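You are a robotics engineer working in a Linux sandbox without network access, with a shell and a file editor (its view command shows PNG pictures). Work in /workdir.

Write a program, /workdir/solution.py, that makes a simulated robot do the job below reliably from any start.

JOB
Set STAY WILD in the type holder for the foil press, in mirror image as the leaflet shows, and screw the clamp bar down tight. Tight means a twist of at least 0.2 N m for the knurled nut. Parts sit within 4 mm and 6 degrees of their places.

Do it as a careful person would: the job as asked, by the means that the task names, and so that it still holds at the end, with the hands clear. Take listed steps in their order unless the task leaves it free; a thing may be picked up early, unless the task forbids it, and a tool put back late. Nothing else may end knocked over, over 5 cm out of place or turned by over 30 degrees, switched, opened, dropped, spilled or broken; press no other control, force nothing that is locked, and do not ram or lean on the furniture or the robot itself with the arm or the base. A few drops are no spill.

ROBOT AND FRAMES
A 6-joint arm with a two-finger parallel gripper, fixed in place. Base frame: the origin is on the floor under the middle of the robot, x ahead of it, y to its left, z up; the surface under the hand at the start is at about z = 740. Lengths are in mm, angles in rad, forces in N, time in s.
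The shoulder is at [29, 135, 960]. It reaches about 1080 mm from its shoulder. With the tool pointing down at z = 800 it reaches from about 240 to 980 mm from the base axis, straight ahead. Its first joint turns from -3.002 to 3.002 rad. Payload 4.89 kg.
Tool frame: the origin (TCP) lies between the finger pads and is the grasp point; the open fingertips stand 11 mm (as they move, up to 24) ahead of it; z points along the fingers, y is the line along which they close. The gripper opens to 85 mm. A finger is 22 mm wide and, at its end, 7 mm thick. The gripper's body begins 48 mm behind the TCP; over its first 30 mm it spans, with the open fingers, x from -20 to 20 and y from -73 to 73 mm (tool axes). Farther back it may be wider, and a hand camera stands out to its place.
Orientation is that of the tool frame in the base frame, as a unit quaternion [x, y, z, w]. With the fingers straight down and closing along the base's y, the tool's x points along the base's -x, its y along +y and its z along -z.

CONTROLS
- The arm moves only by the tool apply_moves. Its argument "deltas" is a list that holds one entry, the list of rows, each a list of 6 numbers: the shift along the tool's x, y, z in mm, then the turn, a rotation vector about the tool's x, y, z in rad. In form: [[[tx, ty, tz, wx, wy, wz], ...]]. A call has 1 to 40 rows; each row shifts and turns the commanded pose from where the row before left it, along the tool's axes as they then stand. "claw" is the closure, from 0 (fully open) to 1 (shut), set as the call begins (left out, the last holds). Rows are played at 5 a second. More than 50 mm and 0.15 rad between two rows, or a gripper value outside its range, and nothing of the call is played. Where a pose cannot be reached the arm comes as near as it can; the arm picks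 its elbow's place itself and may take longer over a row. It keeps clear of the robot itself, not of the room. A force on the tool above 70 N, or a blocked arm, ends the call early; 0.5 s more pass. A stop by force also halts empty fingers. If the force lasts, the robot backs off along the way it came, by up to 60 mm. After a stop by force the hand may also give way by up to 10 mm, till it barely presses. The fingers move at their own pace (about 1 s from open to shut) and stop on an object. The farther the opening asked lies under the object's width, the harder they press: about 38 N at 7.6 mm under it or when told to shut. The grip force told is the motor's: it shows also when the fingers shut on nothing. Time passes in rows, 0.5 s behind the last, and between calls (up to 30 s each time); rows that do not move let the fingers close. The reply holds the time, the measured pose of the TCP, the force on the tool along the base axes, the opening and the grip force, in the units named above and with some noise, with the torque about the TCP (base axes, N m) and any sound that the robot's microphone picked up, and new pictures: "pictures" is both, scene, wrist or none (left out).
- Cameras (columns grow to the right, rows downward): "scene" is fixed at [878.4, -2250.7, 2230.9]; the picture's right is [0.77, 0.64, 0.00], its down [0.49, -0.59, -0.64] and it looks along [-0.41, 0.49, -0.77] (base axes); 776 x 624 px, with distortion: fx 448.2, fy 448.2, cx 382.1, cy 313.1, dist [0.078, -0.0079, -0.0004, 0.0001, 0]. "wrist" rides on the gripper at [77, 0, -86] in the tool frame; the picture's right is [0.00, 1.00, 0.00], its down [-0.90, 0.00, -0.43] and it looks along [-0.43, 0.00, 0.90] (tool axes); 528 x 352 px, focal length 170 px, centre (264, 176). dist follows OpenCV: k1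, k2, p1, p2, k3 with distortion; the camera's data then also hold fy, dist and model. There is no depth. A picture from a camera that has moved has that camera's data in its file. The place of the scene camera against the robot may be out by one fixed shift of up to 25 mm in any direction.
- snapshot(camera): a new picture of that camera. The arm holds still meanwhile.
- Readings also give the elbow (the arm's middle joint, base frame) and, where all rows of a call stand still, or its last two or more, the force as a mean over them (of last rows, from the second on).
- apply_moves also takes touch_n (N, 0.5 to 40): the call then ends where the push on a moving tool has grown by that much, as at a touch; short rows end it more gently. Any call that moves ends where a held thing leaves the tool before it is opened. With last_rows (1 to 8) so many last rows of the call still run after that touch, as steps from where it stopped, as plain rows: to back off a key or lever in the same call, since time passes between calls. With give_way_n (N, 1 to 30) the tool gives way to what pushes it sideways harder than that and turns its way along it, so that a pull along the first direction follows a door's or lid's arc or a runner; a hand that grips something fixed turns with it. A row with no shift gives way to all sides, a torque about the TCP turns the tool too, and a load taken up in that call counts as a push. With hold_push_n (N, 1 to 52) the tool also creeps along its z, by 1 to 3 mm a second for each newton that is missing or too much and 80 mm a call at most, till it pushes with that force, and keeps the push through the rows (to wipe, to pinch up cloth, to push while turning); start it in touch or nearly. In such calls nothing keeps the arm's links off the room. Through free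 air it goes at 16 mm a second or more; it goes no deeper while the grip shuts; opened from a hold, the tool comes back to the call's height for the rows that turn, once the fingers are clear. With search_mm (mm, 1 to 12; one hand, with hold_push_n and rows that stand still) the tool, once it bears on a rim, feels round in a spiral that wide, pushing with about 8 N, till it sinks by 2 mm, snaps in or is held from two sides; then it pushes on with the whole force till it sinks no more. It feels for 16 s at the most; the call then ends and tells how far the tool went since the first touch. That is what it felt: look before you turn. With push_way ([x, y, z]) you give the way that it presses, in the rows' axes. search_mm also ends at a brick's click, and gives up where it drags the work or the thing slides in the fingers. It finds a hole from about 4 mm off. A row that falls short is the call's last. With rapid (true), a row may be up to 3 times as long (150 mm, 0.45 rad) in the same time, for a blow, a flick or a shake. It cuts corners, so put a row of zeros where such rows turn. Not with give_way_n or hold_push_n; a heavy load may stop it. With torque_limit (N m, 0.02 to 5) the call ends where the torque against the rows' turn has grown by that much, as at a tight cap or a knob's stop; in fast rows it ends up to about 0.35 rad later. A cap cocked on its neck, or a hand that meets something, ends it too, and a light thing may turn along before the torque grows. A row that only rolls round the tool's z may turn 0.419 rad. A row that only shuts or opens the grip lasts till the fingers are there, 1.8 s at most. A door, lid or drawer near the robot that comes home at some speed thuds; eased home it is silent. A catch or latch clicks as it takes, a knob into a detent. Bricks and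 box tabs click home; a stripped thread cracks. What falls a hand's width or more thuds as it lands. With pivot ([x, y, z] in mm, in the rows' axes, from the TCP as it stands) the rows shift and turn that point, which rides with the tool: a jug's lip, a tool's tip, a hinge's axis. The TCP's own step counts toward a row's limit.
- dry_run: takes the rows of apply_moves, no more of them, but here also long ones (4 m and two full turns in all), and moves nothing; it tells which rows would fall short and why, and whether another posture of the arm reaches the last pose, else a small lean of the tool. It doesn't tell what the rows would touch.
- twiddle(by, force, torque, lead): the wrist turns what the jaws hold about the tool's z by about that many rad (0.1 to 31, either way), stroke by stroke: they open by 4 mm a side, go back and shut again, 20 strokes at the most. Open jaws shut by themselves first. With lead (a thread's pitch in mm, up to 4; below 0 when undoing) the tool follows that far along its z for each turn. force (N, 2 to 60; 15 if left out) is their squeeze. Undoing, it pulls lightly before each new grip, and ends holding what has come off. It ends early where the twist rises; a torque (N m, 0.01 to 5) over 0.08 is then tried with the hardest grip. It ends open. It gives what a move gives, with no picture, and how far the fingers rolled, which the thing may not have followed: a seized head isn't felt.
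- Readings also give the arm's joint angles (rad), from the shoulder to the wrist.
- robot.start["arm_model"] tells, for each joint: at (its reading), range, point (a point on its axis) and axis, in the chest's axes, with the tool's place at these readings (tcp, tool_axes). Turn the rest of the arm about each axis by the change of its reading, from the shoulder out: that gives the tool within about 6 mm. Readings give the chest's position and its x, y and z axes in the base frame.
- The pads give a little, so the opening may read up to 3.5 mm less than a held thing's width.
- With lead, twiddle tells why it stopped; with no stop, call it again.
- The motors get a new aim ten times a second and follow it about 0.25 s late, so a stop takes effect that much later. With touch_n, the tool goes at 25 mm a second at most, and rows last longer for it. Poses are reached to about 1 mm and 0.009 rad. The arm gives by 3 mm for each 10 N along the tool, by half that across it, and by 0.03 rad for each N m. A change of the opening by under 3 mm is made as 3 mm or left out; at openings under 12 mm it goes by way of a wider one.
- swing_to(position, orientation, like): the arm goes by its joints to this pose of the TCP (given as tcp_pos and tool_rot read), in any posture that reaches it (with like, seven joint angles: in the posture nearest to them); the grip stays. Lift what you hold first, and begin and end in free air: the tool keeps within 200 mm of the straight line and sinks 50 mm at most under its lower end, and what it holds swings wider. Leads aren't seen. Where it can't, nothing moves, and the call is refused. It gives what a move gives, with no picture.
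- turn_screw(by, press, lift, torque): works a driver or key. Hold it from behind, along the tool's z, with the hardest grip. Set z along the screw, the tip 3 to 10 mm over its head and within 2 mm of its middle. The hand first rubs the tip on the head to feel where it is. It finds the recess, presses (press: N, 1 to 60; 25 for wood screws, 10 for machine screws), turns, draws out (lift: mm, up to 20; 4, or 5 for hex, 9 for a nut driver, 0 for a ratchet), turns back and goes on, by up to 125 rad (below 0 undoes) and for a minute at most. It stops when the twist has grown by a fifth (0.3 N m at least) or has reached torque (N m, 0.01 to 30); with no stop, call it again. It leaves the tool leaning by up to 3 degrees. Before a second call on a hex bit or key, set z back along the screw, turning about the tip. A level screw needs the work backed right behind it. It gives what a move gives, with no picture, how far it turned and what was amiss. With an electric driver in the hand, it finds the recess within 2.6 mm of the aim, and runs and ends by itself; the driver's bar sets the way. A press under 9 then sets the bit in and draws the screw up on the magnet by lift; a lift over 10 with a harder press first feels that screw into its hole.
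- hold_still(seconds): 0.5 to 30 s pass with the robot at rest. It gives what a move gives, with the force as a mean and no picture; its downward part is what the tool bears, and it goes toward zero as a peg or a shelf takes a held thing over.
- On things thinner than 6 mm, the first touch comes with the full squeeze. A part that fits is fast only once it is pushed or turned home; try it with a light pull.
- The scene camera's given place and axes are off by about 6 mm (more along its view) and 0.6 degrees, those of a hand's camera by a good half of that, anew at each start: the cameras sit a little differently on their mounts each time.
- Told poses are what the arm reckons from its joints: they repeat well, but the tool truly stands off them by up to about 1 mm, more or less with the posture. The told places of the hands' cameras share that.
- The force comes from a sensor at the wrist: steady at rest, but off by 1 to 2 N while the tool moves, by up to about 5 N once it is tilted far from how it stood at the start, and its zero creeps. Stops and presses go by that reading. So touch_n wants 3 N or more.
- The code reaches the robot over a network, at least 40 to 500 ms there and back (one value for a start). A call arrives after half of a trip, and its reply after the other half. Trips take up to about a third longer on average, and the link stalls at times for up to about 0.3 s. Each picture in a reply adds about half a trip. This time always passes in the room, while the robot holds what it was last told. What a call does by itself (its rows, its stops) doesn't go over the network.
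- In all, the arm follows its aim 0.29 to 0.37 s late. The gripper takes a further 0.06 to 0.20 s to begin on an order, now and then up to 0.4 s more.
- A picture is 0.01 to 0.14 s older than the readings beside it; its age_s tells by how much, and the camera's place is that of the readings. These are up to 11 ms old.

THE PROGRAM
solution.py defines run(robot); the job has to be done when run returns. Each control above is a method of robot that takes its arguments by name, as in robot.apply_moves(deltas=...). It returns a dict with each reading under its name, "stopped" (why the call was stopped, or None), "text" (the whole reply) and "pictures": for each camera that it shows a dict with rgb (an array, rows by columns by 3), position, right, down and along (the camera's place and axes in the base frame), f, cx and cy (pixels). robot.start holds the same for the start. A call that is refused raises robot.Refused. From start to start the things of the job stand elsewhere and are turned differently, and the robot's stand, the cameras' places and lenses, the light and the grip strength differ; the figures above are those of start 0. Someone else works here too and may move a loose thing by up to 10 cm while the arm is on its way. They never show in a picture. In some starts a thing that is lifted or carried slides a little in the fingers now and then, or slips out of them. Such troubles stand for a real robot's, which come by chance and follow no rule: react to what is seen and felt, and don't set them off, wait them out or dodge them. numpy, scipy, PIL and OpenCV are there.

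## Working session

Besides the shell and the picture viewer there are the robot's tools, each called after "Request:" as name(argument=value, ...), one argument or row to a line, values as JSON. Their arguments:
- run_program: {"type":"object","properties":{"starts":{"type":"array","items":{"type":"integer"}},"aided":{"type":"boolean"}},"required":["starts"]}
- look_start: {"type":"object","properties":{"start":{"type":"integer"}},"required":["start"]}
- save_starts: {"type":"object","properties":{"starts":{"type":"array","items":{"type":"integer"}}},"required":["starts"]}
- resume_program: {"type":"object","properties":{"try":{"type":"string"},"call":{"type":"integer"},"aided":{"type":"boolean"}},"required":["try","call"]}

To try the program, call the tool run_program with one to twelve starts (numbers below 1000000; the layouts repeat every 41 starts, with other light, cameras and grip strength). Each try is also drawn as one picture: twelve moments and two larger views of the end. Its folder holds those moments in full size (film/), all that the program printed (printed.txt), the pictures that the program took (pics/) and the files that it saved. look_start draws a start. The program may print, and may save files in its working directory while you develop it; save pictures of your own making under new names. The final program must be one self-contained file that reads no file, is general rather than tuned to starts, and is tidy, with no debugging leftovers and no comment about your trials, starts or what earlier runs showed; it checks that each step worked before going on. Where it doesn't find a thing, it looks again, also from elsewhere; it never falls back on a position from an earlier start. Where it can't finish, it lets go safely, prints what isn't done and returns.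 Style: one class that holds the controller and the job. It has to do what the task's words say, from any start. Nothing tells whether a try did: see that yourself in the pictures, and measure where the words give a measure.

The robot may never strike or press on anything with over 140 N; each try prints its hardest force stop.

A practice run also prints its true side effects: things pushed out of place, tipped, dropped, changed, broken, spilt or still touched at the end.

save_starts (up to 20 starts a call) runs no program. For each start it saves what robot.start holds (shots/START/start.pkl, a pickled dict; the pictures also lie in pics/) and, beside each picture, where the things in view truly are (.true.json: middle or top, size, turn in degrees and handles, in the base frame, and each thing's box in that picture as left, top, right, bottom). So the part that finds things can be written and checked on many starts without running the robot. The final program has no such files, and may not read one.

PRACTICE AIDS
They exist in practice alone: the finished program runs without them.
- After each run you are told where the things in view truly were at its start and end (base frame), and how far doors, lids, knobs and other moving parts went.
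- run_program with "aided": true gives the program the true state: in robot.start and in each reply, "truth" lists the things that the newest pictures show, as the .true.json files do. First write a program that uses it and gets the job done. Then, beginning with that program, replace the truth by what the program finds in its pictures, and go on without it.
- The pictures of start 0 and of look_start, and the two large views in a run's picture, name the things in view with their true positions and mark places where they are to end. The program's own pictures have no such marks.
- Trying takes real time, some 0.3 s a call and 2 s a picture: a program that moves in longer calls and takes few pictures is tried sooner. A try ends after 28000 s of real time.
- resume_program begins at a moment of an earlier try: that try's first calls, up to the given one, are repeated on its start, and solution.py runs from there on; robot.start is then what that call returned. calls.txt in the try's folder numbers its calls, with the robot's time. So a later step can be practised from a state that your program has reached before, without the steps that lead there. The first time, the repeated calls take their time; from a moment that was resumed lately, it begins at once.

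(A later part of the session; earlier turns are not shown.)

```bash
cd /workdir/dev; cat src/a_head.py src/b_models.py
```

```text
"""Sets STAY WILD in the foil type holder and screws the clamp bar down.

The hand camera maps the table and is calibrated on the holder's red rail. Each part is found by
fitting a model of its edges to pictures, and a small planner picks a grasp that is free both where
the part lies and where it is to go; a part that lies badly is first stood up on a free spot.
Lengths are in mm, angles in rad, and poses are 4 x 4 matrices in the base frame.
"""
import itertools
from contextlib import contextmanager, suppress
from functools import lru_cache
from types import SimpleNamespace

import cv2
import numpy as np
from scipy.linalg import block_diag
from scipy.optimize import linear_sum_assignment, minimize
from scipy.spatial.transform import Rotation

TABLE = 740.0
LINE = 'STAY*WILD'
WIDTH = dict(zip(LINE, (19, 20, 23, 22, 25, 30, 13, 17, 21)))
NUTS = ('first nut', 'second nut')
STEPS = (*LINE, 'bar', *NUTS)
TIGHT = 0.2

# The holder's frame: origin under its middle, red rail towards -y. The line reads from +x to -x.
FLOOR, RAIL_TOP, LEDGE_TOP, STUD_TOP = 13.2, 19.8, 22.0, 43.0
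POCKET_END, POCKET_FRONT, POCKET_BACK = 96.6, -22.65, 15.0
STUD_X, STUD_Y = 112.5, 20.2
BLOCK_HEIGHT, BAR_HEIGHT, NUT_HEIGHT, BOARD_HEIGHT = 23.0, 8.0, 21.0, 8.0
BLOCK_TIPPED, NUT_TIPPED = np.radians(124), np.radians(61)
NUT_TURNS = np.arange(12) * np.pi / 6
LEAFLET_LEAN, TOTE_HEIGHT = np.radians(30), 60.0

FULL_OPENING = 85.0
HOVER = 40.0
MOST_TILT = np.radians(61)
MAP_PIXEL, MAP_SIZE = 2.0, (760, 480)
UP = np.array([0.0, 0.0, 1.0])
HOLES = np.array([(-STUD_X, 0, 0), (STUD_X, 0, 0)])

# A give is a matrix that says how far a fit may move a thing: along its x, y, z and about them.
LOOSE = np.diag([20, 20, 20, 0.5, 0.5, 0.5])
UNROLLED = np.diag([20, 20, 20, 1e-4, 0.5, 0.5])
LEVEL = np.diag([20, 20, 0.01, 1e-4, 1e-4, 0.5])
ON_STUD = np.diag([0.3, 0.3, 5, 1e-4, 1e-4, 1e-4])
FIXED = 1e-6 * np.eye(6)
MOUNT_GIVE = np.diag([5, 5, 5, 0.01, 0.01, 0.01])

# Colour channels, as weights on the logarithms of red, green and blue.
ANY, BRIGHT, RED, BRASS, BLUE = range(5)
CHANNELS = np.array([[0, 0, 0], [0.4, 0.4, 0.2], [1, -1, 0], [0.3, 0.7, -1], [-1, 0, 1]], np.float32)


class Mishap(Exception):
    """A step went wrong and is to be tried again."""


# ---------------------------------------------------------------- geometry

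def shift(x=0.0, y=0.0, z=0.0):
    matrix = np.eye(4)
    matrix[:3, 3] = x, y, z
    return matrix


def turn(x=0.0, y=0.0, z=0.0):
    matrix = np.eye(4)
    matrix[:3, :3] = Rotation.from_rotvec([x, y, z]).as_matrix()
    return matrix


def placed(pose, position):
    """The pose's orientation at another position."""
    return shift(*(position - pose[:3, 3])) @ pose


def swung(pose, pivot, rotation):
    """The pose turned about a point by a rotation vector."""
    return shift(*pivot) @ turn(*rotation) @ shift(*-pivot) @ pose


def inverse(pose):
    return np.linalg.inv(pose)


def carry(pose, points):
    """Points given in the frame of a pose, or of a stack of poses, in the outer frame."""
    return points @ np.swapaxes(pose[..., :3, :3], -1, -2) + pose[..., None, :3, 3]


def twist(pose):
    """A pose as its shift and its rotation vector."""
    return np.r_[pose[:3, 3], Rotation.from_matrix(pose[:3, :3]).as_rotvec()]


def untwist(values):
    return shift(*values[:3]) @ turn(*values[3:])


def apart(one, other):
    """The distance and the angle between two poses."""
    step = twist(inverse(one) @ other)
    return length(step[:3]), length(step[3:])


def length(vectors):
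    return np.linalg.norm(vectors, axis=-1)


def unit(vectors):
    return vectors / (length(vectors)[..., None] + 1e-9)


def turn_onto(start, end):
    """The shortest rotation vector that takes one direction to another."""
    axis = np.cross(start, end)
    return unit(axis) * np.arctan2(length(axis), start @ end)


def heading(angle):
    return np.stack([np.cos(angle), np.sin(angle), np.zeros_like(angle)], -1)


def pointing_down(yaw):
    """A tool that points down, with its camera towards the heading yaw."""
    return turn(z=yaw) @ turn(x=np.pi)


def spread(low, high, spacing):
    """The middles of equal steps that cover a span."""
    count = max(1, round(abs(high - low) / spacing))
    return low + (np.arange(count) + 0.5) / count * (high - low)


def patch(x0, x1, y0, y1, spacing=2.0):
    return np.array(list(itertools.product(spread(x0, x1, spacing), spread(y0, y1, spacing))))


def ring(radius, count, centre=(0, 0), start=0.0, end=2 * np.pi):
    """Points on a circle, or on an ellipse if radius is a pair."""
    return centre + np.multiply(radius, heading(np.linspace(start, end, count, endpoint=False))[:, :2])


def box_distance(points, boxes):
    """How far points are outside the nearest of some boxes; negative inside."""
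    excess = np.maximum(boxes[:, 0] - points[..., None, :], points[..., None, :] - boxes[:, 1])
    return (length(np.maximum(excess, 0)) + np.minimum(excess.max(-1), 0)).min(-1)


def ray_entry(origin, rays, boxes):
    """Where rays enter each box, in lengths of the ray; infinite where they miss it."""
    planes = (boxes - origin) / (rays[:, None, None] + 1e-9)
    entry, leave = planes.min(2).max(-1), planes.max(2).min(-1)
    return np.where((entry < leave) & (leave > 0), entry, np.inf)


# ---------------------------------------------------------------- model of the hand

def tip_ahead(opening):
    """How far the fingertips stand ahead of the TCP."""
    return -33.15 + np.sqrt(57.15 ** 2 - (opening / 2 - 6.2) ** 2)


def pads_at(opening):
    """The point in the tool's frame about which the pads press a thing."""
    return (tip_ahead(opening) - 5) * UP


def hand_prisms(opening):
    """The fingers and the palm in the tool's frame, each as its half width in x and its outline in y, z."""
    y, z, share = opening / 2, tip_ahead(opening), opening / FULL_OPENING
    finger = [(11, [(y, z), (y + 7, z), (y + 7, z - 38), (y, z - 38)]),
              (8, [(y + 7, z - 3), (y + 12, z - 5), (y + 14, z - 38), (y + 7, z - 38)]),
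              (14, [(y + 1, z - 38), (y + 22, z - 35), (y + 29, z - 42), (y + 29, z - 50), (y + 1, z - 50)]),
              (20, [(y + 1, z - 44), (y + 28, z - 46), (63 + 8 * share, -62 - 20 * share), (55, -88), (8, -88),
                    (4, -60)])]
    return ([(half, np.array(outline) * (side, 1)) for half, outline in finger for side in (1, -1)]
            + [(20, np.array([(-25, -47), (25, -47), (42, -85), (-42, -85)]))])


@lru_cache(None)
def hand_balls(opening):
    """The hand, its camera and the wrist as balls (x, y, z, radius)."""
    balls = [(88, 0, -97, 24), (58, 0, -105, 20), (-40, -10, -94, 24), (-40, 10, -94, 24),
             (0, 0, -110, 42), (0, 0, -150, 44), (0, 0, -195, 50), (0, 0, -245, 55)]
    for half, outline in hand_prisms(opening):
        spacing, radius = (5.5, 0) if half < 12 else (13, 3)
        for start, end in zip(outline, np.roll(outline, 1, 0)):
            steps = np.linspace(start, end, int(np.ceil(length(end - start) / spacing)), endpoint=False)
            across = np.linspace(-half, half, round(2 * half / spacing) + 1)
            balls += [(x, y, z, radius) for x in across for y, z in steps]
    return np.array(balls)


def project(lens, points):
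    """Pixels of points that are given in the camera's frame."""
    return points[..., :2] / np.maximum(points[..., 2:], 8) * lens.f + lens.centre


def free_pixels(lens, camera_in_tool, opening):
    """How far each pixel is from the hand and from the picture's border."""
    free = np.zeros(lens.size, np.uint8)
    free[1:-1, 1:-1] = 1
    for half, outline in hand_prisms(opening):
        corners = np.array([(x, y, z) for x in (-half, half) for y, z in outline])
        pixels = project(lens, carry(inverse(camera_in_tool), corners))
        cv2.fillConvexPoly(free, cv2.convexHull(np.round(pixels).astype(np.int32)), 0)
    return cv2.distanceTransform(free, cv2.DIST_L2, 3)


# ---------------------------------------------------------------- models of the things

def glyph_mask(letter, scale=8):
    """A block's raised letter as seen from above; rows run along y, and both axes start at -20 mm."""
    def mirrored(half):
        return half + [(-x, y) for x, y in reversed(half)]

    def pixels(points):
        return np.round((np.asarray(points) + 20) * scale).astype(np.int32)

    def bowl(radii):
        return ring(radii, 25, (2.2, -4.1), np.pi / 2, 1.54 * np.pi).tolist()

    low, high = -15.6, 7.5
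    star = [(0, -5.2) + radius * heading(np.pi * (0.5 + k / 5))[:2] for k, radius in enumerate((11.5, 5.1) * 5)]
    outlines = {
        'T': [mirrored([(2.35, low), (2.35, 2.8), (8.7, 2.8), (8.7, high)])],
        'A': [mirrored([(3.7, -11.5), (5.2, low), (10.3, low), (2.5, high)]), mirrored([(2.1, -6.7), (0, 0.2)])],
        'Y': [mirrored([(2.4, low), (2.4, -6.2), (9.8, high), (4.3, high), (0, -0.9)])],
        '*': [star],
        'W': [mirrored([(0, -1.7), (3.2, low), (8, low), (13.3, high), (8.8, high), (5.6, -6), (2.6, high)])],
        'I': [mirrored([(5.2, low), (5.2, -11), (2.4, -11), (2.4, 2.6), (5.2, 2.6), (5.2, high)])],
        'L': [[(-7.2, low), (7.2, low), (7.2, high), (2.5, high), (2.5, -10.8), (-7.2, -10.8)]],
        'D': [bowl((11.2, 11.6)) + [(9.2, low), (9.2, high)], bowl((6.3, 6.8)) + [(4.7, -10.9), (4.7, 2.7)]],
    }
    mask = np.zeros((40 * scale, 40 * scale), np.uint8)
    if letter in outlines:
        return cv2.fillPoly(mask, [pixels(outline) for outline in outlines[letter]], 1)
    spine = np.vstack([ring((5.7, 4.6), 24, (0, 0.6), 2.6, -np.pi / 2),
                       ring((5.7, 4.6), 24, (0, -8.6), np.pi / 2, 5.85)])
    return cv2.polylines(mask, [pixels(spine)], False, 1, round(4.7 * scale))


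def glyph_edges(letter, scale=8):
    """Points on a letter's outline, and the directions that lead into the letter."""
    mask = glyph_mask(letter, scale)
    contours, _ = cv2.findContours(mask, cv2.RETR_LIST, cv2.CHAIN_APPROX_NONE)
    column, row = np.vstack([contour[::2 * scale, 0] for contour in contours]).T
    rise_y, rise_x = np.gradient(cv2.GaussianBlur(mask.astype(np.float32), (0, 0), scale / 2))
    return np.c_[column, row] / scale - 20, unit(np.c_[rise_x[row, column], rise_y[row, column]])


def circle_edges(radius, count, centre=(0, 0)):
    return ring(radius, count, centre), ring(1, count)


def make_shape(boxes, margin, colour=ANY, coloured=1, spacing=None, marks=(), flanks=(), **more):
    """A rigid thing made of boxes (x0, x1, y0, y1, z0, z1), with sample points on its edges.

    The first `coloured` boxes stand out in the channel `colour`. A mark is an outline on a level face:
    (points, directions in which its channel rises, height, 1 on top or -1 underneath, channel).
    A flank is a ring (radius, height) on a round side, which shows where it is seen edge-on.
    """
    boxes = np.array(boxes, float).reshape(-1, 3, 2).transpose(0, 2, 1)
    rows = []
    for box, axis, i, j in itertools.product(boxes if spacing else (), range(3), range(2), range(2)):
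        for value in spread(box[0, axis], box[1, axis], spacing):
            point = np.roll([value, box[i, (axis + 1) % 3], box[j, (axis + 2) % 3]], axis)
            rows.append([*point, *np.eye(3)[axis], 0, 0, 0, 0, colour])
    for points, rises, height, face, channel in marks:
        rows += [[*p, height, -r[1], r[0], 0, *r, 0, face, channel] for p, r in zip(points, rises)]
    for radius, height in flanks:
        rows += [[*radius * r, height, *UP, *r, 0, 0, ANY] for r in ring(1, 24)]
    rows = np.array(rows).reshape(-1, 11)
    return SimpleNamespace(boxes=boxes, margin=margin, coloured=coloured, points=rows[:, :3], tangents=rows[:, 3:6],
                           rises=rows[:, 6:9], faces=rows[:, 9], channels=rows[:, 10].astype(int), **more)


def facing(shape, eye):
    """Which of a shape's edge points are turned so that they can show to an eye in the shape's frame."""
    sight = unit(eye - shape.points)
    outward = (sight * shape.rises).sum(1)
    from_side = (np.abs(sight[:, 2]) < 0.75) & (shape.channels == ANY)
    marks = (shape.faces * sight[:, 2] > 0.25) | (from_side & (outward > 0))
    return ~shape.rises.any(1) | np.where(shape.faces, marks, from_side & (np.abs(outward) < 0.13))


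def grasps_from_above(x, y, tips, width, turns=2, merit=0.0):
    """Grasps of an upright thing, with the fingertips at some height above its base."""
    return [make_grasp(shift(x, y, tips + tip_ahead(width)) @ pointing_down(yaw), width, merit)
            for yaw in np.arange(turns) * 2 * np.pi / turns]


def make_grasp(tool, width, merit=0.0):
    """A way to hold a thing: the tool's pose in the thing's frame, and the width between the fingers."""
    return SimpleNamespace(tool=tool, width=width, merit=merit)


# A loose thing's shape also has:
#   fitting  the grasps with which it can be put in its place,
#   grips    its pairs of faces: a frame whose y runs from one to the other, their distance, and points (x, z) on them,
#   rests    the ways in which it may be put down, the best first (from a slant it sinks onto its base),
#   lies     the ways in which it may be found lying, as rotations,
#   play     how far the fingers may be out of line with the faces that they close on,
#   plain    the share of its edges that a picture must bear out for it to count as seen.

@lru_cache(None)
def block_shape(letter):
    """A type block: its head carries the letter, and its toe points along +y."""
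    half = WIDTH[letter] / 2
    grips = [(shift(0, -4, 10), 28, patch(-half, half, -2, 10, 1)),
             (shift(0, 0, 4), 36, patch(-half, half, -4, 4, 1)),
             (shift(0, -4, 10) @ turn(z=np.pi / 2), 2 * half, patch(-14, 14, -10, 10, 1)),
             (shift(0, -4, 11.5) @ turn(x=np.pi / 2), 23, patch(3 - half, half - 3, -11, 11, 1))]
    on_toe = shift(y=18) @ turn(x=-0.5) @ shift(y=-18)
    rests = [shift(), on_toe, shift(z=half) @ turn(y=np.pi / 2), shift(z=half) @ turn(y=-np.pi / 2)]
    lies = [turn(), turn(y=np.pi / 2), turn(y=-np.pi / 2), turn(x=np.pi / 2), turn(x=np.pi), turn(x=-BLOCK_TIPPED)]
    return make_shape([(-half, half, -18, 10, 0, 20), (-half, half, 10, 18, 0, 8)], 2.0, BRASS, 2, 3.0,
                      [(*glyph_edges(letter), BLOCK_HEIGHT, 1, BRIGHT)], middle=np.array([0, -2, 10.0]),
                      fitting=grasps_from_above(min(0, half - 12.5), -4, 11, 28), grips=grips, rests=rests,
                      lies=lies, play=0.04, plain=0.3)


BAR = make_shape([(-126, 126, -12.5, 12.5, 0, BAR_HEIGHT)], 2.0, BLUE, 1, 5.0,
                 [(*circle_edges(3.5, 12, (x, 0)), BAR_HEIGHT, 1, BLUE) for x in (-STUD_X, STUD_X)],
                 middle=np.array([0, 0, 4.0]), play=0.24, plain=0.35,
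                 fitting=[grasp for x in (0, -15, 15, -30, 30) for tips in (1.5, 3, 4)
                          for grasp in grasps_from_above(x, 0, tips, 25, merit=-abs(x) / 15 - tips)],
                 grips=[(shift(z=4) @ turn(x=np.pi / 2), BAR_HEIGHT, patch(-25, 25, -12.5, 12.5, 1))],
                 lies=[turn(x=roll) for roll in (0, 0.6, -0.6, np.pi / 2)],
                 rests=[shift(z=12.5 * abs(np.sin(roll))) @ turn(x=roll) for roll in (0, 1, -1)])
NUT = make_shape([(-x, x, -y, y, 8, 20.8) for x, y in ring(12.3, 5, start=0.22, end=1.64)]
                 + [(-6, 6, -6, 6, 0.2, 8)], 2.5,
                 marks=[(*circle_edges(12.3, 32), NUT_HEIGHT, 1, ANY), (*circle_edges(3.0, 16), NUT_HEIGHT, 1, BRIGHT),
                        (*circle_edges(12.3, 32), 7.8, -1, ANY), (*circle_edges(7.7, 20), 0, -1, ANY),
                        (*circle_edges(3.0, 16), 0, -1, BRIGHT)],
                 flanks=[(12.3, z) for z in spread(8, 21, 2.5)] + [(8, z) for z in spread(0, 8, 2.5)],
                 middle=np.array([0, 0, 12.0]), fitting=grasps_from_above(0, 0, 7.5, 25, 12), play=0.04, plain=0.24,
                 grips=[(shift(z=14.5) @ turn(z=yaw), 25, patch(-4, 4, -6.5, 6.5, 1)) for yaw in NUT_TURNS[:6]]
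                 + [(shift(z=10.5) @ turn(x=np.pi / 2), 21, patch(-5, 5, -5, 5, 1))],
                 lies=[turn(y=tilt) for tilt in (0, NUT_TIPPED, np.pi / 2, np.pi)],
                 rests=[shift()] + [shift(z=12.3) @ turn(y=np.pi / 2) @ turn(z=yaw) for yaw in NUT_TURNS])
HOLDER = make_shape([(-130, 130, -33.2, POCKET_FRONT, FLOOR, RAIL_TOP), (-130, 130, -35, 35, 0, FLOOR),
                     (-130, -POCKET_END, POCKET_FRONT, POCKET_BACK, FLOOR, LEDGE_TOP),
                     (POCKET_END, 130, POCKET_FRONT, POCKET_BACK, FLOOR, LEDGE_TOP),
                     (-130, 130, POCKET_BACK, 35, FLOOR, LEDGE_TOP)], 0.5, RED, 1, 4.0)
STUDS = make_shape([(x - 3, x + 3, STUD_Y - 3, STUD_Y + 3, 0, STUD_TOP) for x in (-STUD_X, STUD_X)], 1.5)
BOARD = make_shape([(-131, 131, -101, 101, 0, BOARD_HEIGHT)], 1.5, BRASS, 1, 12.0)
TOTE = make_shape([(-125, 125, -230, 230, 0, TOTE_HEIGHT), (-100, 100, -205, 205, 0, 115)], 3.0)
LEAFLET = make_shape([(-210, 210, 0, 306, -170, 0)], 6.0)
TABLE_TOP = make_shape([(-3000, 3000, -3000, 3000, -50, 0)], 1.5)
LUMP = make_shape([(-22, 22, -22, 22, 0, 38)], 2.0)


def shape_of(name):
    return NUT if name in ('nut', *NUTS) else BAR if name == 'bar' else block_shape(name)


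def make_part(shape, pose, name=None):
    return SimpleNamespace(shape=shape, pose=pose, name=name)


def holders_at(rail):
    """The two ways in which the holder may stand at a pose of its rail."""
    return [make_part(HOLDER, rail @ turn(z=yaw) @ shift(y=-HOLDER.boxes[0, :, 1].mean()), 'holder')
            for yaw in (0, np.pi)]


def middle_of(part):
    return carry(part.pose, part.shape.middle[None])[0]


def lowest_of(part):
    corners = [corner for box in part.shape.boxes for corner in itertools.product(*box.T)]
    return carry(part.pose, np.vstack([corners, part.shape.points]))[:, 2].min()


def upright(part):
    return part.pose[2, 2] > 0.8


def settling(part):
    """The least rotation that makes a part lie at rest."""
    return min((turn_onto(part.pose[:3, :3] @ lie[2, :3], UP) for lie in part.shape.lies), key=length)


def sliding_give(normal, off_plane=0.2):
    """The give of a thing that slides on a plane, whose normal is given in the thing's frame."""
    along = np.outer(normal, normal)
    return block_diag(off_plane * along + 5 * (np.eye(3) - along), 1e-4 * np.eye(3) + 0.3 * along)


# ---------------------------------------------------------------- pictures and maps

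def sample(image, pixels):
    pixels = np.atleast_2d(pixels).astype(np.float32)
    if pixels.ndim == 2:
        return sample(image, pixels[:, None])[:, 0]
    return cv2.remap(image, pixels, None, cv2.INTER_LINEAR)


def channels_of(rgb):
    return np.log(rgb + 6) @ CHANNELS.T


def ramp(values, low, high):
    return np.clip((values - low) / (high - low), 0, 1)


def edge_strength(rgb):
    logs = np.log(rgb + 10)
    return np.sqrt((cv2.Sobel(logs, -1, 1, 0) ** 2 + cv2.Sobel(logs, -1, 0, 1) ** 2).mean(-1, keepdims=True)) / 8


def peaks(image, floor, distance):
    """The local maxima above a floor as (column, row), strongest first, that keep a distance from each other."""
    rows, columns = np.nonzero((image == cv2.dilate(image, np.ones((5, 5)))) & (image > floor))
    found = []
    for k in np.argsort(-image[rows, columns]):
        peak = np.array([columns[k], rows[k]], float)
        if all(length(peak - other) > distance for other in found):
            found.append(peak)
    return found


def paint_out(layer, pose, half_x, half_y):
    """Clears a rectangle on a map; its pose is given in the map's frame."""
    corners = carry(pose, np.array([(-1, -1, 0), (1, -1, 0), (1, 1, 0), (-1, 1, 0)]) * (half_x, half_y, 0))
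    cv2.fillConvexPoly(layer, np.round(corners[:, :2] / MAP_PIXEL).astype(np.int32), 0)


def match_pattern(frame, pattern, half_turn=False):
    """The best level pose of a pattern on a map, and its score.

    frame is the pose of the map's first pixel. The pattern lists (layer, points, weight): the
    mean of the layer over the points counts with that weight.
    """
    radius = int(max(length(points).max() for _, points, _ in pattern) / MAP_PIXEL / 2) + 2
    layers = {id(layer): cv2.pyrDown(layer) for layer, _, _ in pattern}

    def turned(points, angle):
        return points @ turn(z=angle)[:2, :2].T / MAP_PIXEL

    def loss(values):
        return -sum(weight * sample(layer, values[:2] + turned(points, values[2] / 50)).mean()
                    for layer, points, weight in pattern)

    starts = []
    for angle in np.arange(0, np.pi if half_turn else 2 * np.pi, np.radians(3)):
        kernels = {key: np.zeros((2 * radius + 1,) * 2, np.float32) for key in layers}
        for layer, points, weight in pattern:
            column, row = np.round(turned(points, angle) / 2 + radius).astype(int).T
            np.add.at(kernels[id(layer)], (row, column), weight / len(points))
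        scores = sum(cv2.filter2D(layers[key], -1, kernels[key], borderType=cv2.BORDER_CONSTANT) for key in layers)
        _, score, _, (column, row) = cv2.minMaxLoc(scores)
        starts.append((score, 2.0 * column, 2.0 * row, 50 * angle))
    start = np.array(max(starts)[1:])
    best = minimize(loss, start, method='Nelder-Mead',
                    options=dict(initial_simplex=start + 2 * np.eye(4, 3), xatol=0.1, fatol=1e-3))
    return frame @ shift(*best.x[:2] * MAP_PIXEL) @ turn(z=best.x[2] / 50), -best.fun
```

```bash
cd /workdir/dev; cat src/c_core.py src/d_survey.py
```

```text
class TypeSetter:
    """The controller and the job."""

    def __init__(self, robot):
        self.robot = robot
        self.shoulder = np.add(robot.start['chest position'], robot.start['arm_model']['point'][0])
        self.white = np.zeros(len(CHANNELS))
        self.furniture = [make_part(TABLE_TOP, shift(z=TABLE), 'table')]
        self.holder, self.holder_pictures = None, []
        self.first_survey = None
        self.parts = []
        self.done = []
        self.bumps = []
        self.held = self.in_doubt = None
        self.read(robot.start)
        shot = robot.start['pictures']['wrist']
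        axes = Rotation.from_matrix(np.stack([shot['right'], shot['down'], shot['along']], 1))
        self.mount = self.told_mount = inverse(self.tool) @ shift(*shot['position']) @ turn(*axes.as_rotvec())
        self.lens = SimpleNamespace(f=shot['f'], centre=np.array([shot['cx'], shot['cy']]) - 0.5,
                                    size=shot['rgb'].shape[:2])

    # ------------------------------------------------------------ moving

    def read(self, reply):
        self.reply = reply
        self.tool = shift(*reply['tcp_pos']) @ turn(*Rotation.from_quat(reply['tool_rot']).as_rotvec())
        self.opening = reply['grip_width']

    def wrist_of(self, tool):
        """For poses of the tool: the first joint's angle, the wrist's middle link, and its end from the shoulder."""
        along = tool[..., :3, 2]
        wrist = tool[..., :3, 3] - 242 * along - self.shoulder
        swing = np.arctan2(wrist[..., 1], wrist[..., 0]) - np.arcsin(134 / np.maximum(length(wrist[..., :2]), 134))
        link = unit(np.cross(along, heading(swing + np.pi / 2)))
        return swing, link, wrist - 100 * link

    def posture(self, tool):
        """For poses of the tool: the first joint's angle, the reach that is left, and the last joint's angle."""
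        across, along = tool[..., :3, 0], tool[..., :3, 2]
        swing, link, forearm_end = self.wrist_of(tool)
        slack = 817 - np.hypot((forearm_end * heading(swing)).sum(-1), forearm_end[..., 2])
        roll = np.arctan2((np.cross(across, link) * along).sum(-1), -(link * across).sum(-1))
        return swing, slack, roll

    def reachable(self, tool, spare=4.0):
        _, slack, roll = self.posture(tool)
        return (slack > spare) & (np.abs(roll) < 2.95)

    def leaned(self, tool, pivot, most):
        """The tool leaned outwards about a point by as little as brings it within reach."""
        for angle in np.arange(0, most + 0.005, 0.01):
            pose = swung(tool, pivot, angle * heading(self.bearing(pivot) - np.pi / 2))
            if self.posture(pose)[1] > 4.5:
                break
        return pose

    def bearing(self, point):
        return np.arctan2(point[1] - self.shoulder[1], point[0] - self.shoulder[0])

    def line(self, start, end, step):
        """Poses on a straight way, which rolls the hand the way round that its last joint allows."""
        (swing, _, roll), (end_swing, _, end_roll) = self.posture(start), self.posture(end)
        spin = end_roll - roll - (end_swing - swing)
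        lean = twist(end @ inverse(start @ turn(z=spin)))[3:]
        way = end[:3, 3] - start[:3, 3]
        count = int(np.ceil(max(length(way) / step, (abs(spin) + length(lean)) / 0.14, 1e-3)))
        return [placed(turn(*lean * share) @ start @ turn(z=spin * share), start[:3, 3] + share * way)
                for share in np.arange(1, count + 1) / count]

    def move(self, *stops, step=45.0, opening=None, look=False, **options):
        """Moves through some poses and eases into the last. Returns a picture from there if asked to look."""
        poses = [self.tool]
        for stop in stops:
            poses += self.line(poses[-1], stop, step)
        rows = [twist(inverse(a) @ b) for a, b in zip(poses, poses[1:])]
        if rows and (length(rows[-1][:3]) > 6 or length(rows[-1][3:]) > 0.03):
            poses[-1:-1] = [poses[-2] @ untwist(rows[-1] * share) for share in (0.6, 0.87, 0.97)]
            rows = [twist(inverse(a) @ b) for a, b in zip(poses, poses[1:])]
        rows = [row.tolist() for row in rows] + [[0.0] * 6] * (look or not rows)
        if opening is not None:
            options['claw'] = float(np.clip(1 - opening / FULL_OPENING, 0, 1))
        for first in range(0, len(rows), 40):
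            pictures = 'wrist' if look and first + 40 >= len(rows) else 'none'
            self.read(self.robot.apply_moves(deltas=[rows[first:first + 40]], pictures=pictures, **options))
            if self.held and self.opening < self.held.width - 4:
                raise Mishap('the part slipped out of the fingers')
            if self.reply['stopped'] and 'touch_n' not in options:
                raise Mishap(self.reply['stopped'])
            if self.reply['stopped']:
                break
        return self.picture() if look else None

    def feel(self, target, step=4.0, force=4.0, **options):
        """Moves slowly to a pose, and tells whether something was touched on the way."""
        self.move(target, step=step, touch_n=force, **options)
        return bool(self.reply['stopped'])

    # ------------------------------------------------------------ keeping clear

    def set_parts(self):
        """The parts that are in their places."""
        return [make_part(shape_of(name), self.places_for(name)[0], name) for name in self.done]

    def obstacles(self, but=None):
        fixtures = [self.holder, make_part(STUDS, self.holder.pose, 'studs')] if self.holder else []
        return self.furniture + fixtures + self.set_parts() + [part for part in self.parts if part is not but]

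    @staticmethod
    def clearance(balls, obstacles, enough=20.0):
        """The least gap between balls (x, y, z, radius) and obstacles, beyond the obstacles' margins."""
        gap = enough
        for part in obstacles:
            centres, boxes = carry(inverse(part.pose), balls[:, :3]), part.shape.boxes
            bounds = np.array([[boxes[:, 0].min(0), boxes[:, 1].max(0)]])
            near = box_distance(centres, bounds) - balls[:, 3] - part.shape.margin < gap
            if near.any():
                gap = min(gap, (box_distance(centres[near], boxes) - balls[near, 3]).min() - part.shape.margin)
        return gap

    def swept(self, tools, opening, load=None):
        """The hand at some poses, with its load and the end of the forearm, as balls in the base frame."""
        balls = hand_balls(round(opening))
        if load:
            balls = np.vstack([balls, np.c_[carry(load.pose, load.shape.points), np.zeros(len(load.shape.points))]])
        centres = carry(np.array(tools), balls[:, :3]).reshape(-1, 3)
        swing, _, forearm_end = self.wrist_of(np.array(tools))
        joints = np.vstack([self.shoulder + forearm_end - side * heading(swing + np.pi / 2) for side in (0, 67, 134)])
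        return np.vstack([np.c_[centres, np.tile(balls[:, 3], len(tools))], np.c_[joints, np.full(len(joints), 65)]])

    def route(self, target, opening):
        """Stops on the way to a pose that keep the hand and its load clear of everything known."""
        def aside(tool, height, pull):
            inwards = -pull * heading(self.bearing(tool[:3, 3]))
            return shift(*inwards + max(0, height - tool[2, 3]) * UP) @ tool

        def gap(tools):
            return self.clearance(self.swept(tools, opening, self.held), obstacles)

        obstacles, ends = self.obstacles(), (self.tool, target)
        wanted = min(8, gap([self.tool]) - 1, gap([target]) - 1)
        low, top = sorted((self.tool[2, 3], target[2, 3]))
        best = None
        for rise, pull in sorted(itertools.product((low - top, 0, 25, 60, 110, 170), (0, 40, 100, 180)),
                                 key=lambda way: max(way[0], -1) + 0.5 * way[1]):
            stops = [aside(end, top + rise, pull) for end in ends]
            stops = [stop for stop in stops if min(apart(stop, end)[0] for end in ends) > 1] + [target]
            tools = [tool for start, end in zip([self.tool] + stops, stops) for tool in self.line(start, end, 12)]
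            merit = min(gap(tools) - wanted, self.posture(np.array(tools))[1].min())
            if best is None or merit > best[0]:
                best = merit, stops
            if merit >= 0:
                break
        return best[1]

    def travel(self, target, opening=None, look=False):
        """Goes to a pose in free air by a clear route."""
        widest = max(self.opening, opening or 0)
        if opening is not None and self.clearance(self.swept([self.tool], widest), self.obstacles()) < 0:
            self.move(shift(z=40) @ self.tool)
        return self.move(*self.route(target, widest), opening=opening, look=look)

    # ------------------------------------------------------------ seeing

    def picture(self):
        """A picture from where the hand is."""
        if 'wrist' not in (self.reply.get('pictures') or {}):
            self.read(self.robot.apply_moves(deltas=[[[0.0] * 6]], pictures='wrist'))
        return SimpleNamespace(rgb=self.reply['pictures']['wrist']['rgb'].astype(np.float32), tool=self.tool,
                               free=free_pixels(self.lens, self.mount, self.opening))

    def camera(self, picture):
        return picture.tool @ self.mount

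    def colours(self, rgb):
        """The colour channels along the first axis, with the table's grey as zero."""
        return np.moveaxis(channels_of(rgb) - self.white, -1, 0).astype(np.float32)

    @staticmethod
    def unhidden(eye, points, covers):
        """Which points no part hides from the eye."""
        seen = np.ones(len(points), bool)
        for part in covers:
            local = carry(inverse(part.pose), np.vstack([eye, points]))
            seen &= ray_entry(local[0], local[1:] - local[0], part.shape.boxes + [[0.15], [-0.15]]).min(1) > 1
        return seen

    def measure_edges(self, picture, part, reach, covers, creases):
        """Seeks a part's edges in a picture, up to reach pixels from where its pose puts them.

        Each row tells for one point of an edge: the miss, its weight, whether it is on a mark or on
        a crease, and how it changes with the part's pose and with the camera's mount.
        """
        shape, camera = part.shape, self.camera(picture)
        view = inverse(camera) @ part.pose
        eye = inverse(view)[:3, 3]
        points = carry(view, shape.points)
        pixels = project(self.lens, points)
        marked = shape.rises.any(1)
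        zoom = np.clip(0.85 * self.lens.f / np.maximum(np.median(points[:, 2]), 20), 1, 3)
        index = np.flatnonzero((points[:, 2] > 20) & (sample(picture.free, pixels) > 3 + zoom * reach / 2)
                               & facing(shape, eye))
        index = index[self.unhidden(camera[:3, 3], carry(part.pose, shape.points[index]), [part, *covers])]
        points, pixels, marked = points[index], pixels[index], marked[index]
        along = unit(project(self.lens, points + 0.1 * shape.tangents[index] @ view[:3, :3].T) - pixels)
        normals = along[:, ::-1] * (1, -1)

        def coloured(at):
            rays = np.c_[(at - self.lens.centre) / self.lens.f, np.ones(len(at))] @ view[:3, :3]
            entry = ray_entry(eye, rays, shape.boxes)
            return 1.0 * (np.isfinite(entry.min(1)) & (entry.argmin(1) < shape.coloured))

        rises = project(self.lens, points + 0.1 * shape.rises[index] @ view[:3, :3].T) - pixels
        sides = np.where(marked, np.sign((rises * normals).sum(1)),
                         coloured(pixels + 0.3 * normals) - coloured(pixels - 0.3 * normals))
        sides *= shape.channels[index] != ANY
        use = (sides != 0) | marked | creases
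        if not use.any():
            return np.zeros((0, 16))
        index, points, pixels, along, normals, sides, marked = (
            values[use] for values in (index, points, pixels, along, normals, sides, marked))

        offsets = np.arange(-reach - 1.5, reach + 1.6, 0.5)
        probes = pixels[:, None] + zoom * offsets[:, None] * normals[:, None]
        profiles = sum(sample(picture.rgb, probes + side * along[:, None]) for side in (-0.6, 0.6)) / 2
        contrast = length(profiles[:, 4:] - profiles[:, :-4]) / (profiles.mean((1, 2)) + 20)[:, None]
        levels = (np.log(profiles + 6) * CHANNELS[shape.channels[index], None]).sum(-1) * sides[:, None]
        signed = np.sqrt(contrast * np.maximum(levels[:, 4:] - levels[:, :-4], 0))
        response = np.where(sides[:, None] != 0, signed, 0.6 * contrast)
        before, here, after = response[:, :-2], response[:, 1:-1], response[:, 2:]
        offsets = offsets[3:-3]
        crests = here * (here >= before) * (here > after)
        best = np.arange(len(index)), (crests * np.exp(-0.7 * (offsets / reach) ** 2)).argmax(1)
        bend = np.minimum(before[best] - 2 * here[best] + after[best], -1e-6)
        misses = offsets[best[1]] + np.clip(0.25 * (before[best] - after[best]) / bend, -0.25, 0.25)
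        slopes = np.c_[normals, -(normals * points[:, :2]).sum(1) / points[:, 2]] * self.lens.f / points[:, 2:] / zoom
        turned = slopes @ view[:3, :3]
        return np.c_[misses, ramp(crests[best], 0.05, 0.25), marked, (sides == 0) & ~marked,
                     turned, np.cross(shape.points[index], turned), -slopes, -np.cross(points, slopes)]

    def fit_together(self, sightings, reaches, covers=(), creases=False, calibrate=False):
        """Parts with their poses fitted to pictures, and with the share of their edges that these bear out.

        A sighting is (part, pictures, give). To calibrate, the camera's mount is fitted too.
        """
        parts, views, gives = zip(*sightings)
        fits = [make_part(part.shape, part.pose, part.name) for part in parts]
        gives += (MOUNT_GIVE if calibrate else FIXED,)
        stiffness = block_diag(*[np.linalg.inv(give @ give.T) for give in gives])
        for reach in reaches:
            found = [np.vstack([self.measure_edges(picture, fit, reach, covers, creases) for picture in pictures]
                               + [np.zeros((0, 16))]) for fit, pictures in zip(fits, views)]
            owners = np.repeat(np.arange(len(fits)), [len(edges) for edges in found])
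            misses, weights, marked, crease, *slopes = np.vstack(found).T
            slopes = np.vstack([np.multiply(slopes[:6], owners == k) for k in range(len(fits))] + slopes[6:]).T
            strayed = np.concatenate([twist(inverse(part.pose) @ fit.pose) for part, fit in zip(parts, fits)]
                                     + [twist(inverse(self.told_mount) @ self.mount) * calibrate])
            step = np.zeros(len(stiffness))
            for _ in range(3):
                trust = weights * (1 - 0.7 * crease) / (1 + (3 * (misses - slopes @ step) / reach) ** 2)
                step = np.linalg.solve(slopes.T * trust @ slopes + stiffness,
                                       slopes.T @ (trust * misses) - stiffness @ strayed)
            if calibrate:
                self.mount = self.mount @ untwist(step[-6:])
            agree = weights * np.exp(-((misses - slopes @ step) / 0.9) ** 2)
            for k, fit in enumerate(fits):
                fit.pose = fit.pose @ untwist(step[6 * k:6 * k + 6])
                kinds = [(owners == k) & kind for kind in (crease == 0, marked == 1, crease == 1)]
                shares = [agree[kind].sum() / (kind.sum() + 3) for kind in kinds]
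                fit.support, fit.mark_support, fit.crease_support = shares
                fit.count = kinds[0].sum()
        return fits

    def fit(self, part, pictures, give, reaches=(4, 2.5, 1.5, 1.5), **options):
        return self.fit_together([(part, pictures, give)], reaches, **options)[0]

    # ------------------------------------------------------------ mapping the table

    def overlook(self, bearing, radius, height):
        """A picture of the table, taken at a bearing and a radius from the arm's first joint."""
        camera = pointing_down(bearing + np.pi) @ turn(y=-0.25) @ self.mount
        position = self.shoulder * (1, 1, 0) + radius * heading(bearing) + (TABLE + height) * UP
        return self.travel(placed(camera, position) @ inverse(self.mount), FULL_OPENING, look=True)

    def map_frame(self, bearing):
        return shift(*self.shoulder[:2], TABLE) @ turn(z=bearing) @ shift(300, -MAP_SIZE[0] * MAP_PIXEL / 2)

    def top_view(self, pictures, frame, height, slant=1.7, prepare=None):
        """The median of pictures that are laid flat onto a level some height above the table."""
        rows, columns = np.indices(MAP_SIZE) * MAP_PIXEL
        grid = carry(frame, np.dstack([columns, rows, np.full(MAP_SIZE, height)])).astype(np.float32)
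        layers = []
        for picture in pictures:
            camera = self.camera(picture).astype(np.float32)
            rays = grid - camera[:3, 3]
            points = rays @ camera[:3, :3]
            pixels = project(self.lens, points)
            layer = sample(picture.rgb, pixels)
            layer = prepare(layer) if prepare else layer
            layer[(sample(picture.free, pixels) < 7) | (length(rays[..., :2]) > -slant * rays[..., 2])] = np.nan
            layers.append(layer)
        layers = np.sort(layers, 0)
        middle = np.maximum(np.isfinite(layers).sum(0, keepdims=True) - 1, 0) // 2
        return np.nan_to_num(np.take_along_axis(layers, middle, 0)[0])

    def match_strip(self, top, frame, channel, half_x, half_y):
        """The level pose on a map, away from the leaflet, that fits a coloured strip best, and its score."""
        layer = ramp(self.colours(top)[channel], 0.35, 0.7)
        for part in self.furniture:
            if part.shape is LEAFLET:
                paint_out(layer, inverse(frame) @ part.pose @ shift(y=400), 260, 400)
        within = patch(2 - half_x, half_x - 2, 2 - half_y, half_y - 2)
        flank, end = patch(-half_x, half_x, half_y + 5, half_y + 15), patch(half_x + 6, half_x + 28, -half_y, half_y)
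        pattern = [(layer, within, 1), (layer, np.vstack([flank, -flank]), -1), (layer, np.vstack([end, -end]), -0.5)]
        return match_pattern(frame, pattern, True)

    def match_rail(self, pictures, bearing):
        frame = self.map_frame(bearing)
        return self.match_strip(self.top_view(pictures, frame, RAIL_TOP, slant=2.5), frame, RED, 130, 5.3)

    def find_rail(self):
        """Looks round until the holder's red rail lies ahead, and returns the rail's pose."""
        first = self.bearing(self.tool[:3, 3])
        for offset in (0, 0.6, -0.6, 1.2, -1.2, 1.8, -1.8):
            bearing = np.clip(first + offset, -2.4, 2.4)
            for _ in range(3):
                rail, score = self.match_rail([self.overlook(bearing, 540, 420)], bearing)
                if score < 0.4:
                    break
                if score > 0.75 and abs(self.bearing(rail[:3, 3]) - bearing) < 0.3:
                    return rail
                bearing = self.bearing(rail[:3, 3])
        raise RuntimeError('the type holder was not found')

    def look_round(self, point):
        """Pictures from above a point, with the hand turned all ways."""
        bearing = self.bearing(point)
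        poses = [placed(pointing_down(bearing + np.pi + roll), point - 40 * heading(bearing) + (95, 150)[k % 2] * UP)
                 for k, roll in enumerate(np.radians((-155, -100, -40, 40, 100, 155)))]
        return [self.travel(pose, FULL_OPENING, look=True) for pose in poses
                if self.clearance(self.swept([pose], FULL_OPENING), self.furniture) > 0]

    def find_holder(self):
        """Finds the holder, on that side of the rail where its other edges show, and calibrates the camera on it."""
        for _ in range(3):
            rail = self.find_rail()
            pictures = [self.picture(), *self.look_round(rail[:3, 3])]
            sides = [self.fit(side, pictures, LEVEL, (9, 6, 4, 2.5, 1.5), calibrate=True) for side in holders_at(rail)]
            sides = [self.fit(side, pictures, FIXED, (1.5,), creases=True) for side in sides]
            holder = max(sides, key=lambda side: side.crease_support)
            holder = self.fit(holder, pictures, LEVEL, (2, 1.5, 1.5), calibrate=True)
            if holder.support > 0.6:
                self.holder, self.holder_pictures = holder, pictures
                return
            self.mount = self.told_mount
        raise RuntimeError('the type holder could not be measured')

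    def follow_holder(self):
        """Finds the holder again after it has been moved, with whatever is in it."""
        before = self.holder.pose
        for _ in range(3):
            middle = self.holder.pose[:3, 3]
            pictures = self.look_round(middle + 20 * UP)
            rail, score = self.match_rail(pictures, self.bearing(middle))
            if score > 0.5:
                rail[2, 3] = before[2, 3]
                self.holder = min(holders_at(rail), key=lambda side: apart(side.pose, before)[1])
                self.holder = self.fit(self.holder, pictures, LEVEL, (9, 6, 4, 2.5, 1.5), covers=self.set_parts())
                self.note('follow', score, self.holder.support, self.holder.count, twist(inverse(before) @ self.holder.pose))
                if self.holder.support > 0.55 and length(self.holder.pose[:3, 3] - middle) < 20:
                    self.holder_pictures = pictures
                    return
        raise RuntimeError('the type holder was not found again')

    def match_furniture(self, pictures, frame):
        """The boards, the leaflet and the tote, as far as they show."""
        low, middle, high = (self.colours(self.top_view(pictures, frame, z)) for z in (BOARD_HEIGHT, 26, 58))
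        found = []
        wood = ramp(low[BRASS], 0.12, 0.24) + ramp(low[BLUE], 0.3, 0.5)
        around = np.array([point for point in patch(-144, 144, -114, 114, 3) if (np.abs(point) > (132, 102)).any()])
        within = np.array([point for point in patch(-128, 128, -98, 98, 3) if (np.abs(point) > (116, 86)).any()])
        for _ in range(2):
            pose, score = match_pattern(frame, [(wood, within, 1), (wood, around, -1)], True)
            if score > 0.55:
                found.append(self.fit(make_part(BOARD, pose, 'board'), pictures, LEVEL, (3, 2, 1.5)))
                paint_out(wood, inverse(frame) @ pose, 125, 95)

        def stripe(start, end, half):
            lines = [np.linspace(start, end, 60) + (0, side) for side in (-half, 0, half)]
            return np.vstack(lines) * (1, np.sin(LEAFLET_LEAN))

        red, blue = ramp(middle[RED], 0.3, 0.7), ramp(high[BLUE], 0.3, 0.7)
        paint_out(red, inverse(frame) @ self.holder.pose, 140, 45)
        pose, score = match_pattern(frame, [
            (red, stripe((8, 30.5), (192, 30.5), 3), 0.3), (red, stripe((-184, 53), (-28, 26), 3), 0.2),
            (blue, stripe((9, 65.5), (192, 65.5), 7), 0.3), (blue, stripe((-176, 80), (-26, 55), 6), 0.2),
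            (red, patch(-20, 2, 8, 22), -0.1), (red, patch(198, 220, 8, 22), -0.1)])
        if score > 0.28:
            found.append(make_part(LEAFLET, pose @ turn(x=np.pi / 2 - LEAFLET_LEAN), 'leaflet'))
        self.note('leaflet', score)

        edges = ramp(self.top_view(pictures, frame, TOTE_HEIGHT, 2.2, edge_strength)[..., 0], 0.01, 0.06)
        cloth = ramp(np.maximum(high[BRASS] - 0.45, -high[RED] - 0.08), 0, 0.15)

        def rim(grow):
            sides = [patch(x, x + 0.1, -200, 200) for x in (-122 - grow, 122 + grow)]
            return np.vstack(sides + [patch(-95, 95, y, y + 0.1) for y in (-227 - grow, 227 + grow)])

        pose, score = match_pattern(frame, [(edges, rim(0), 1), (edges, rim(7), -0.5), (edges, rim(-7), -0.5),
                                            (cloth, patch(-100, 100, -200, 200, 5), 0.7), (cloth, rim(12), -0.7)], True)
        self.note('tote', score)
        if score > 0.3:
            found.append(make_part(TOTE, pose, 'tote'))
        return found

    def note(self, *words):
        pass
```

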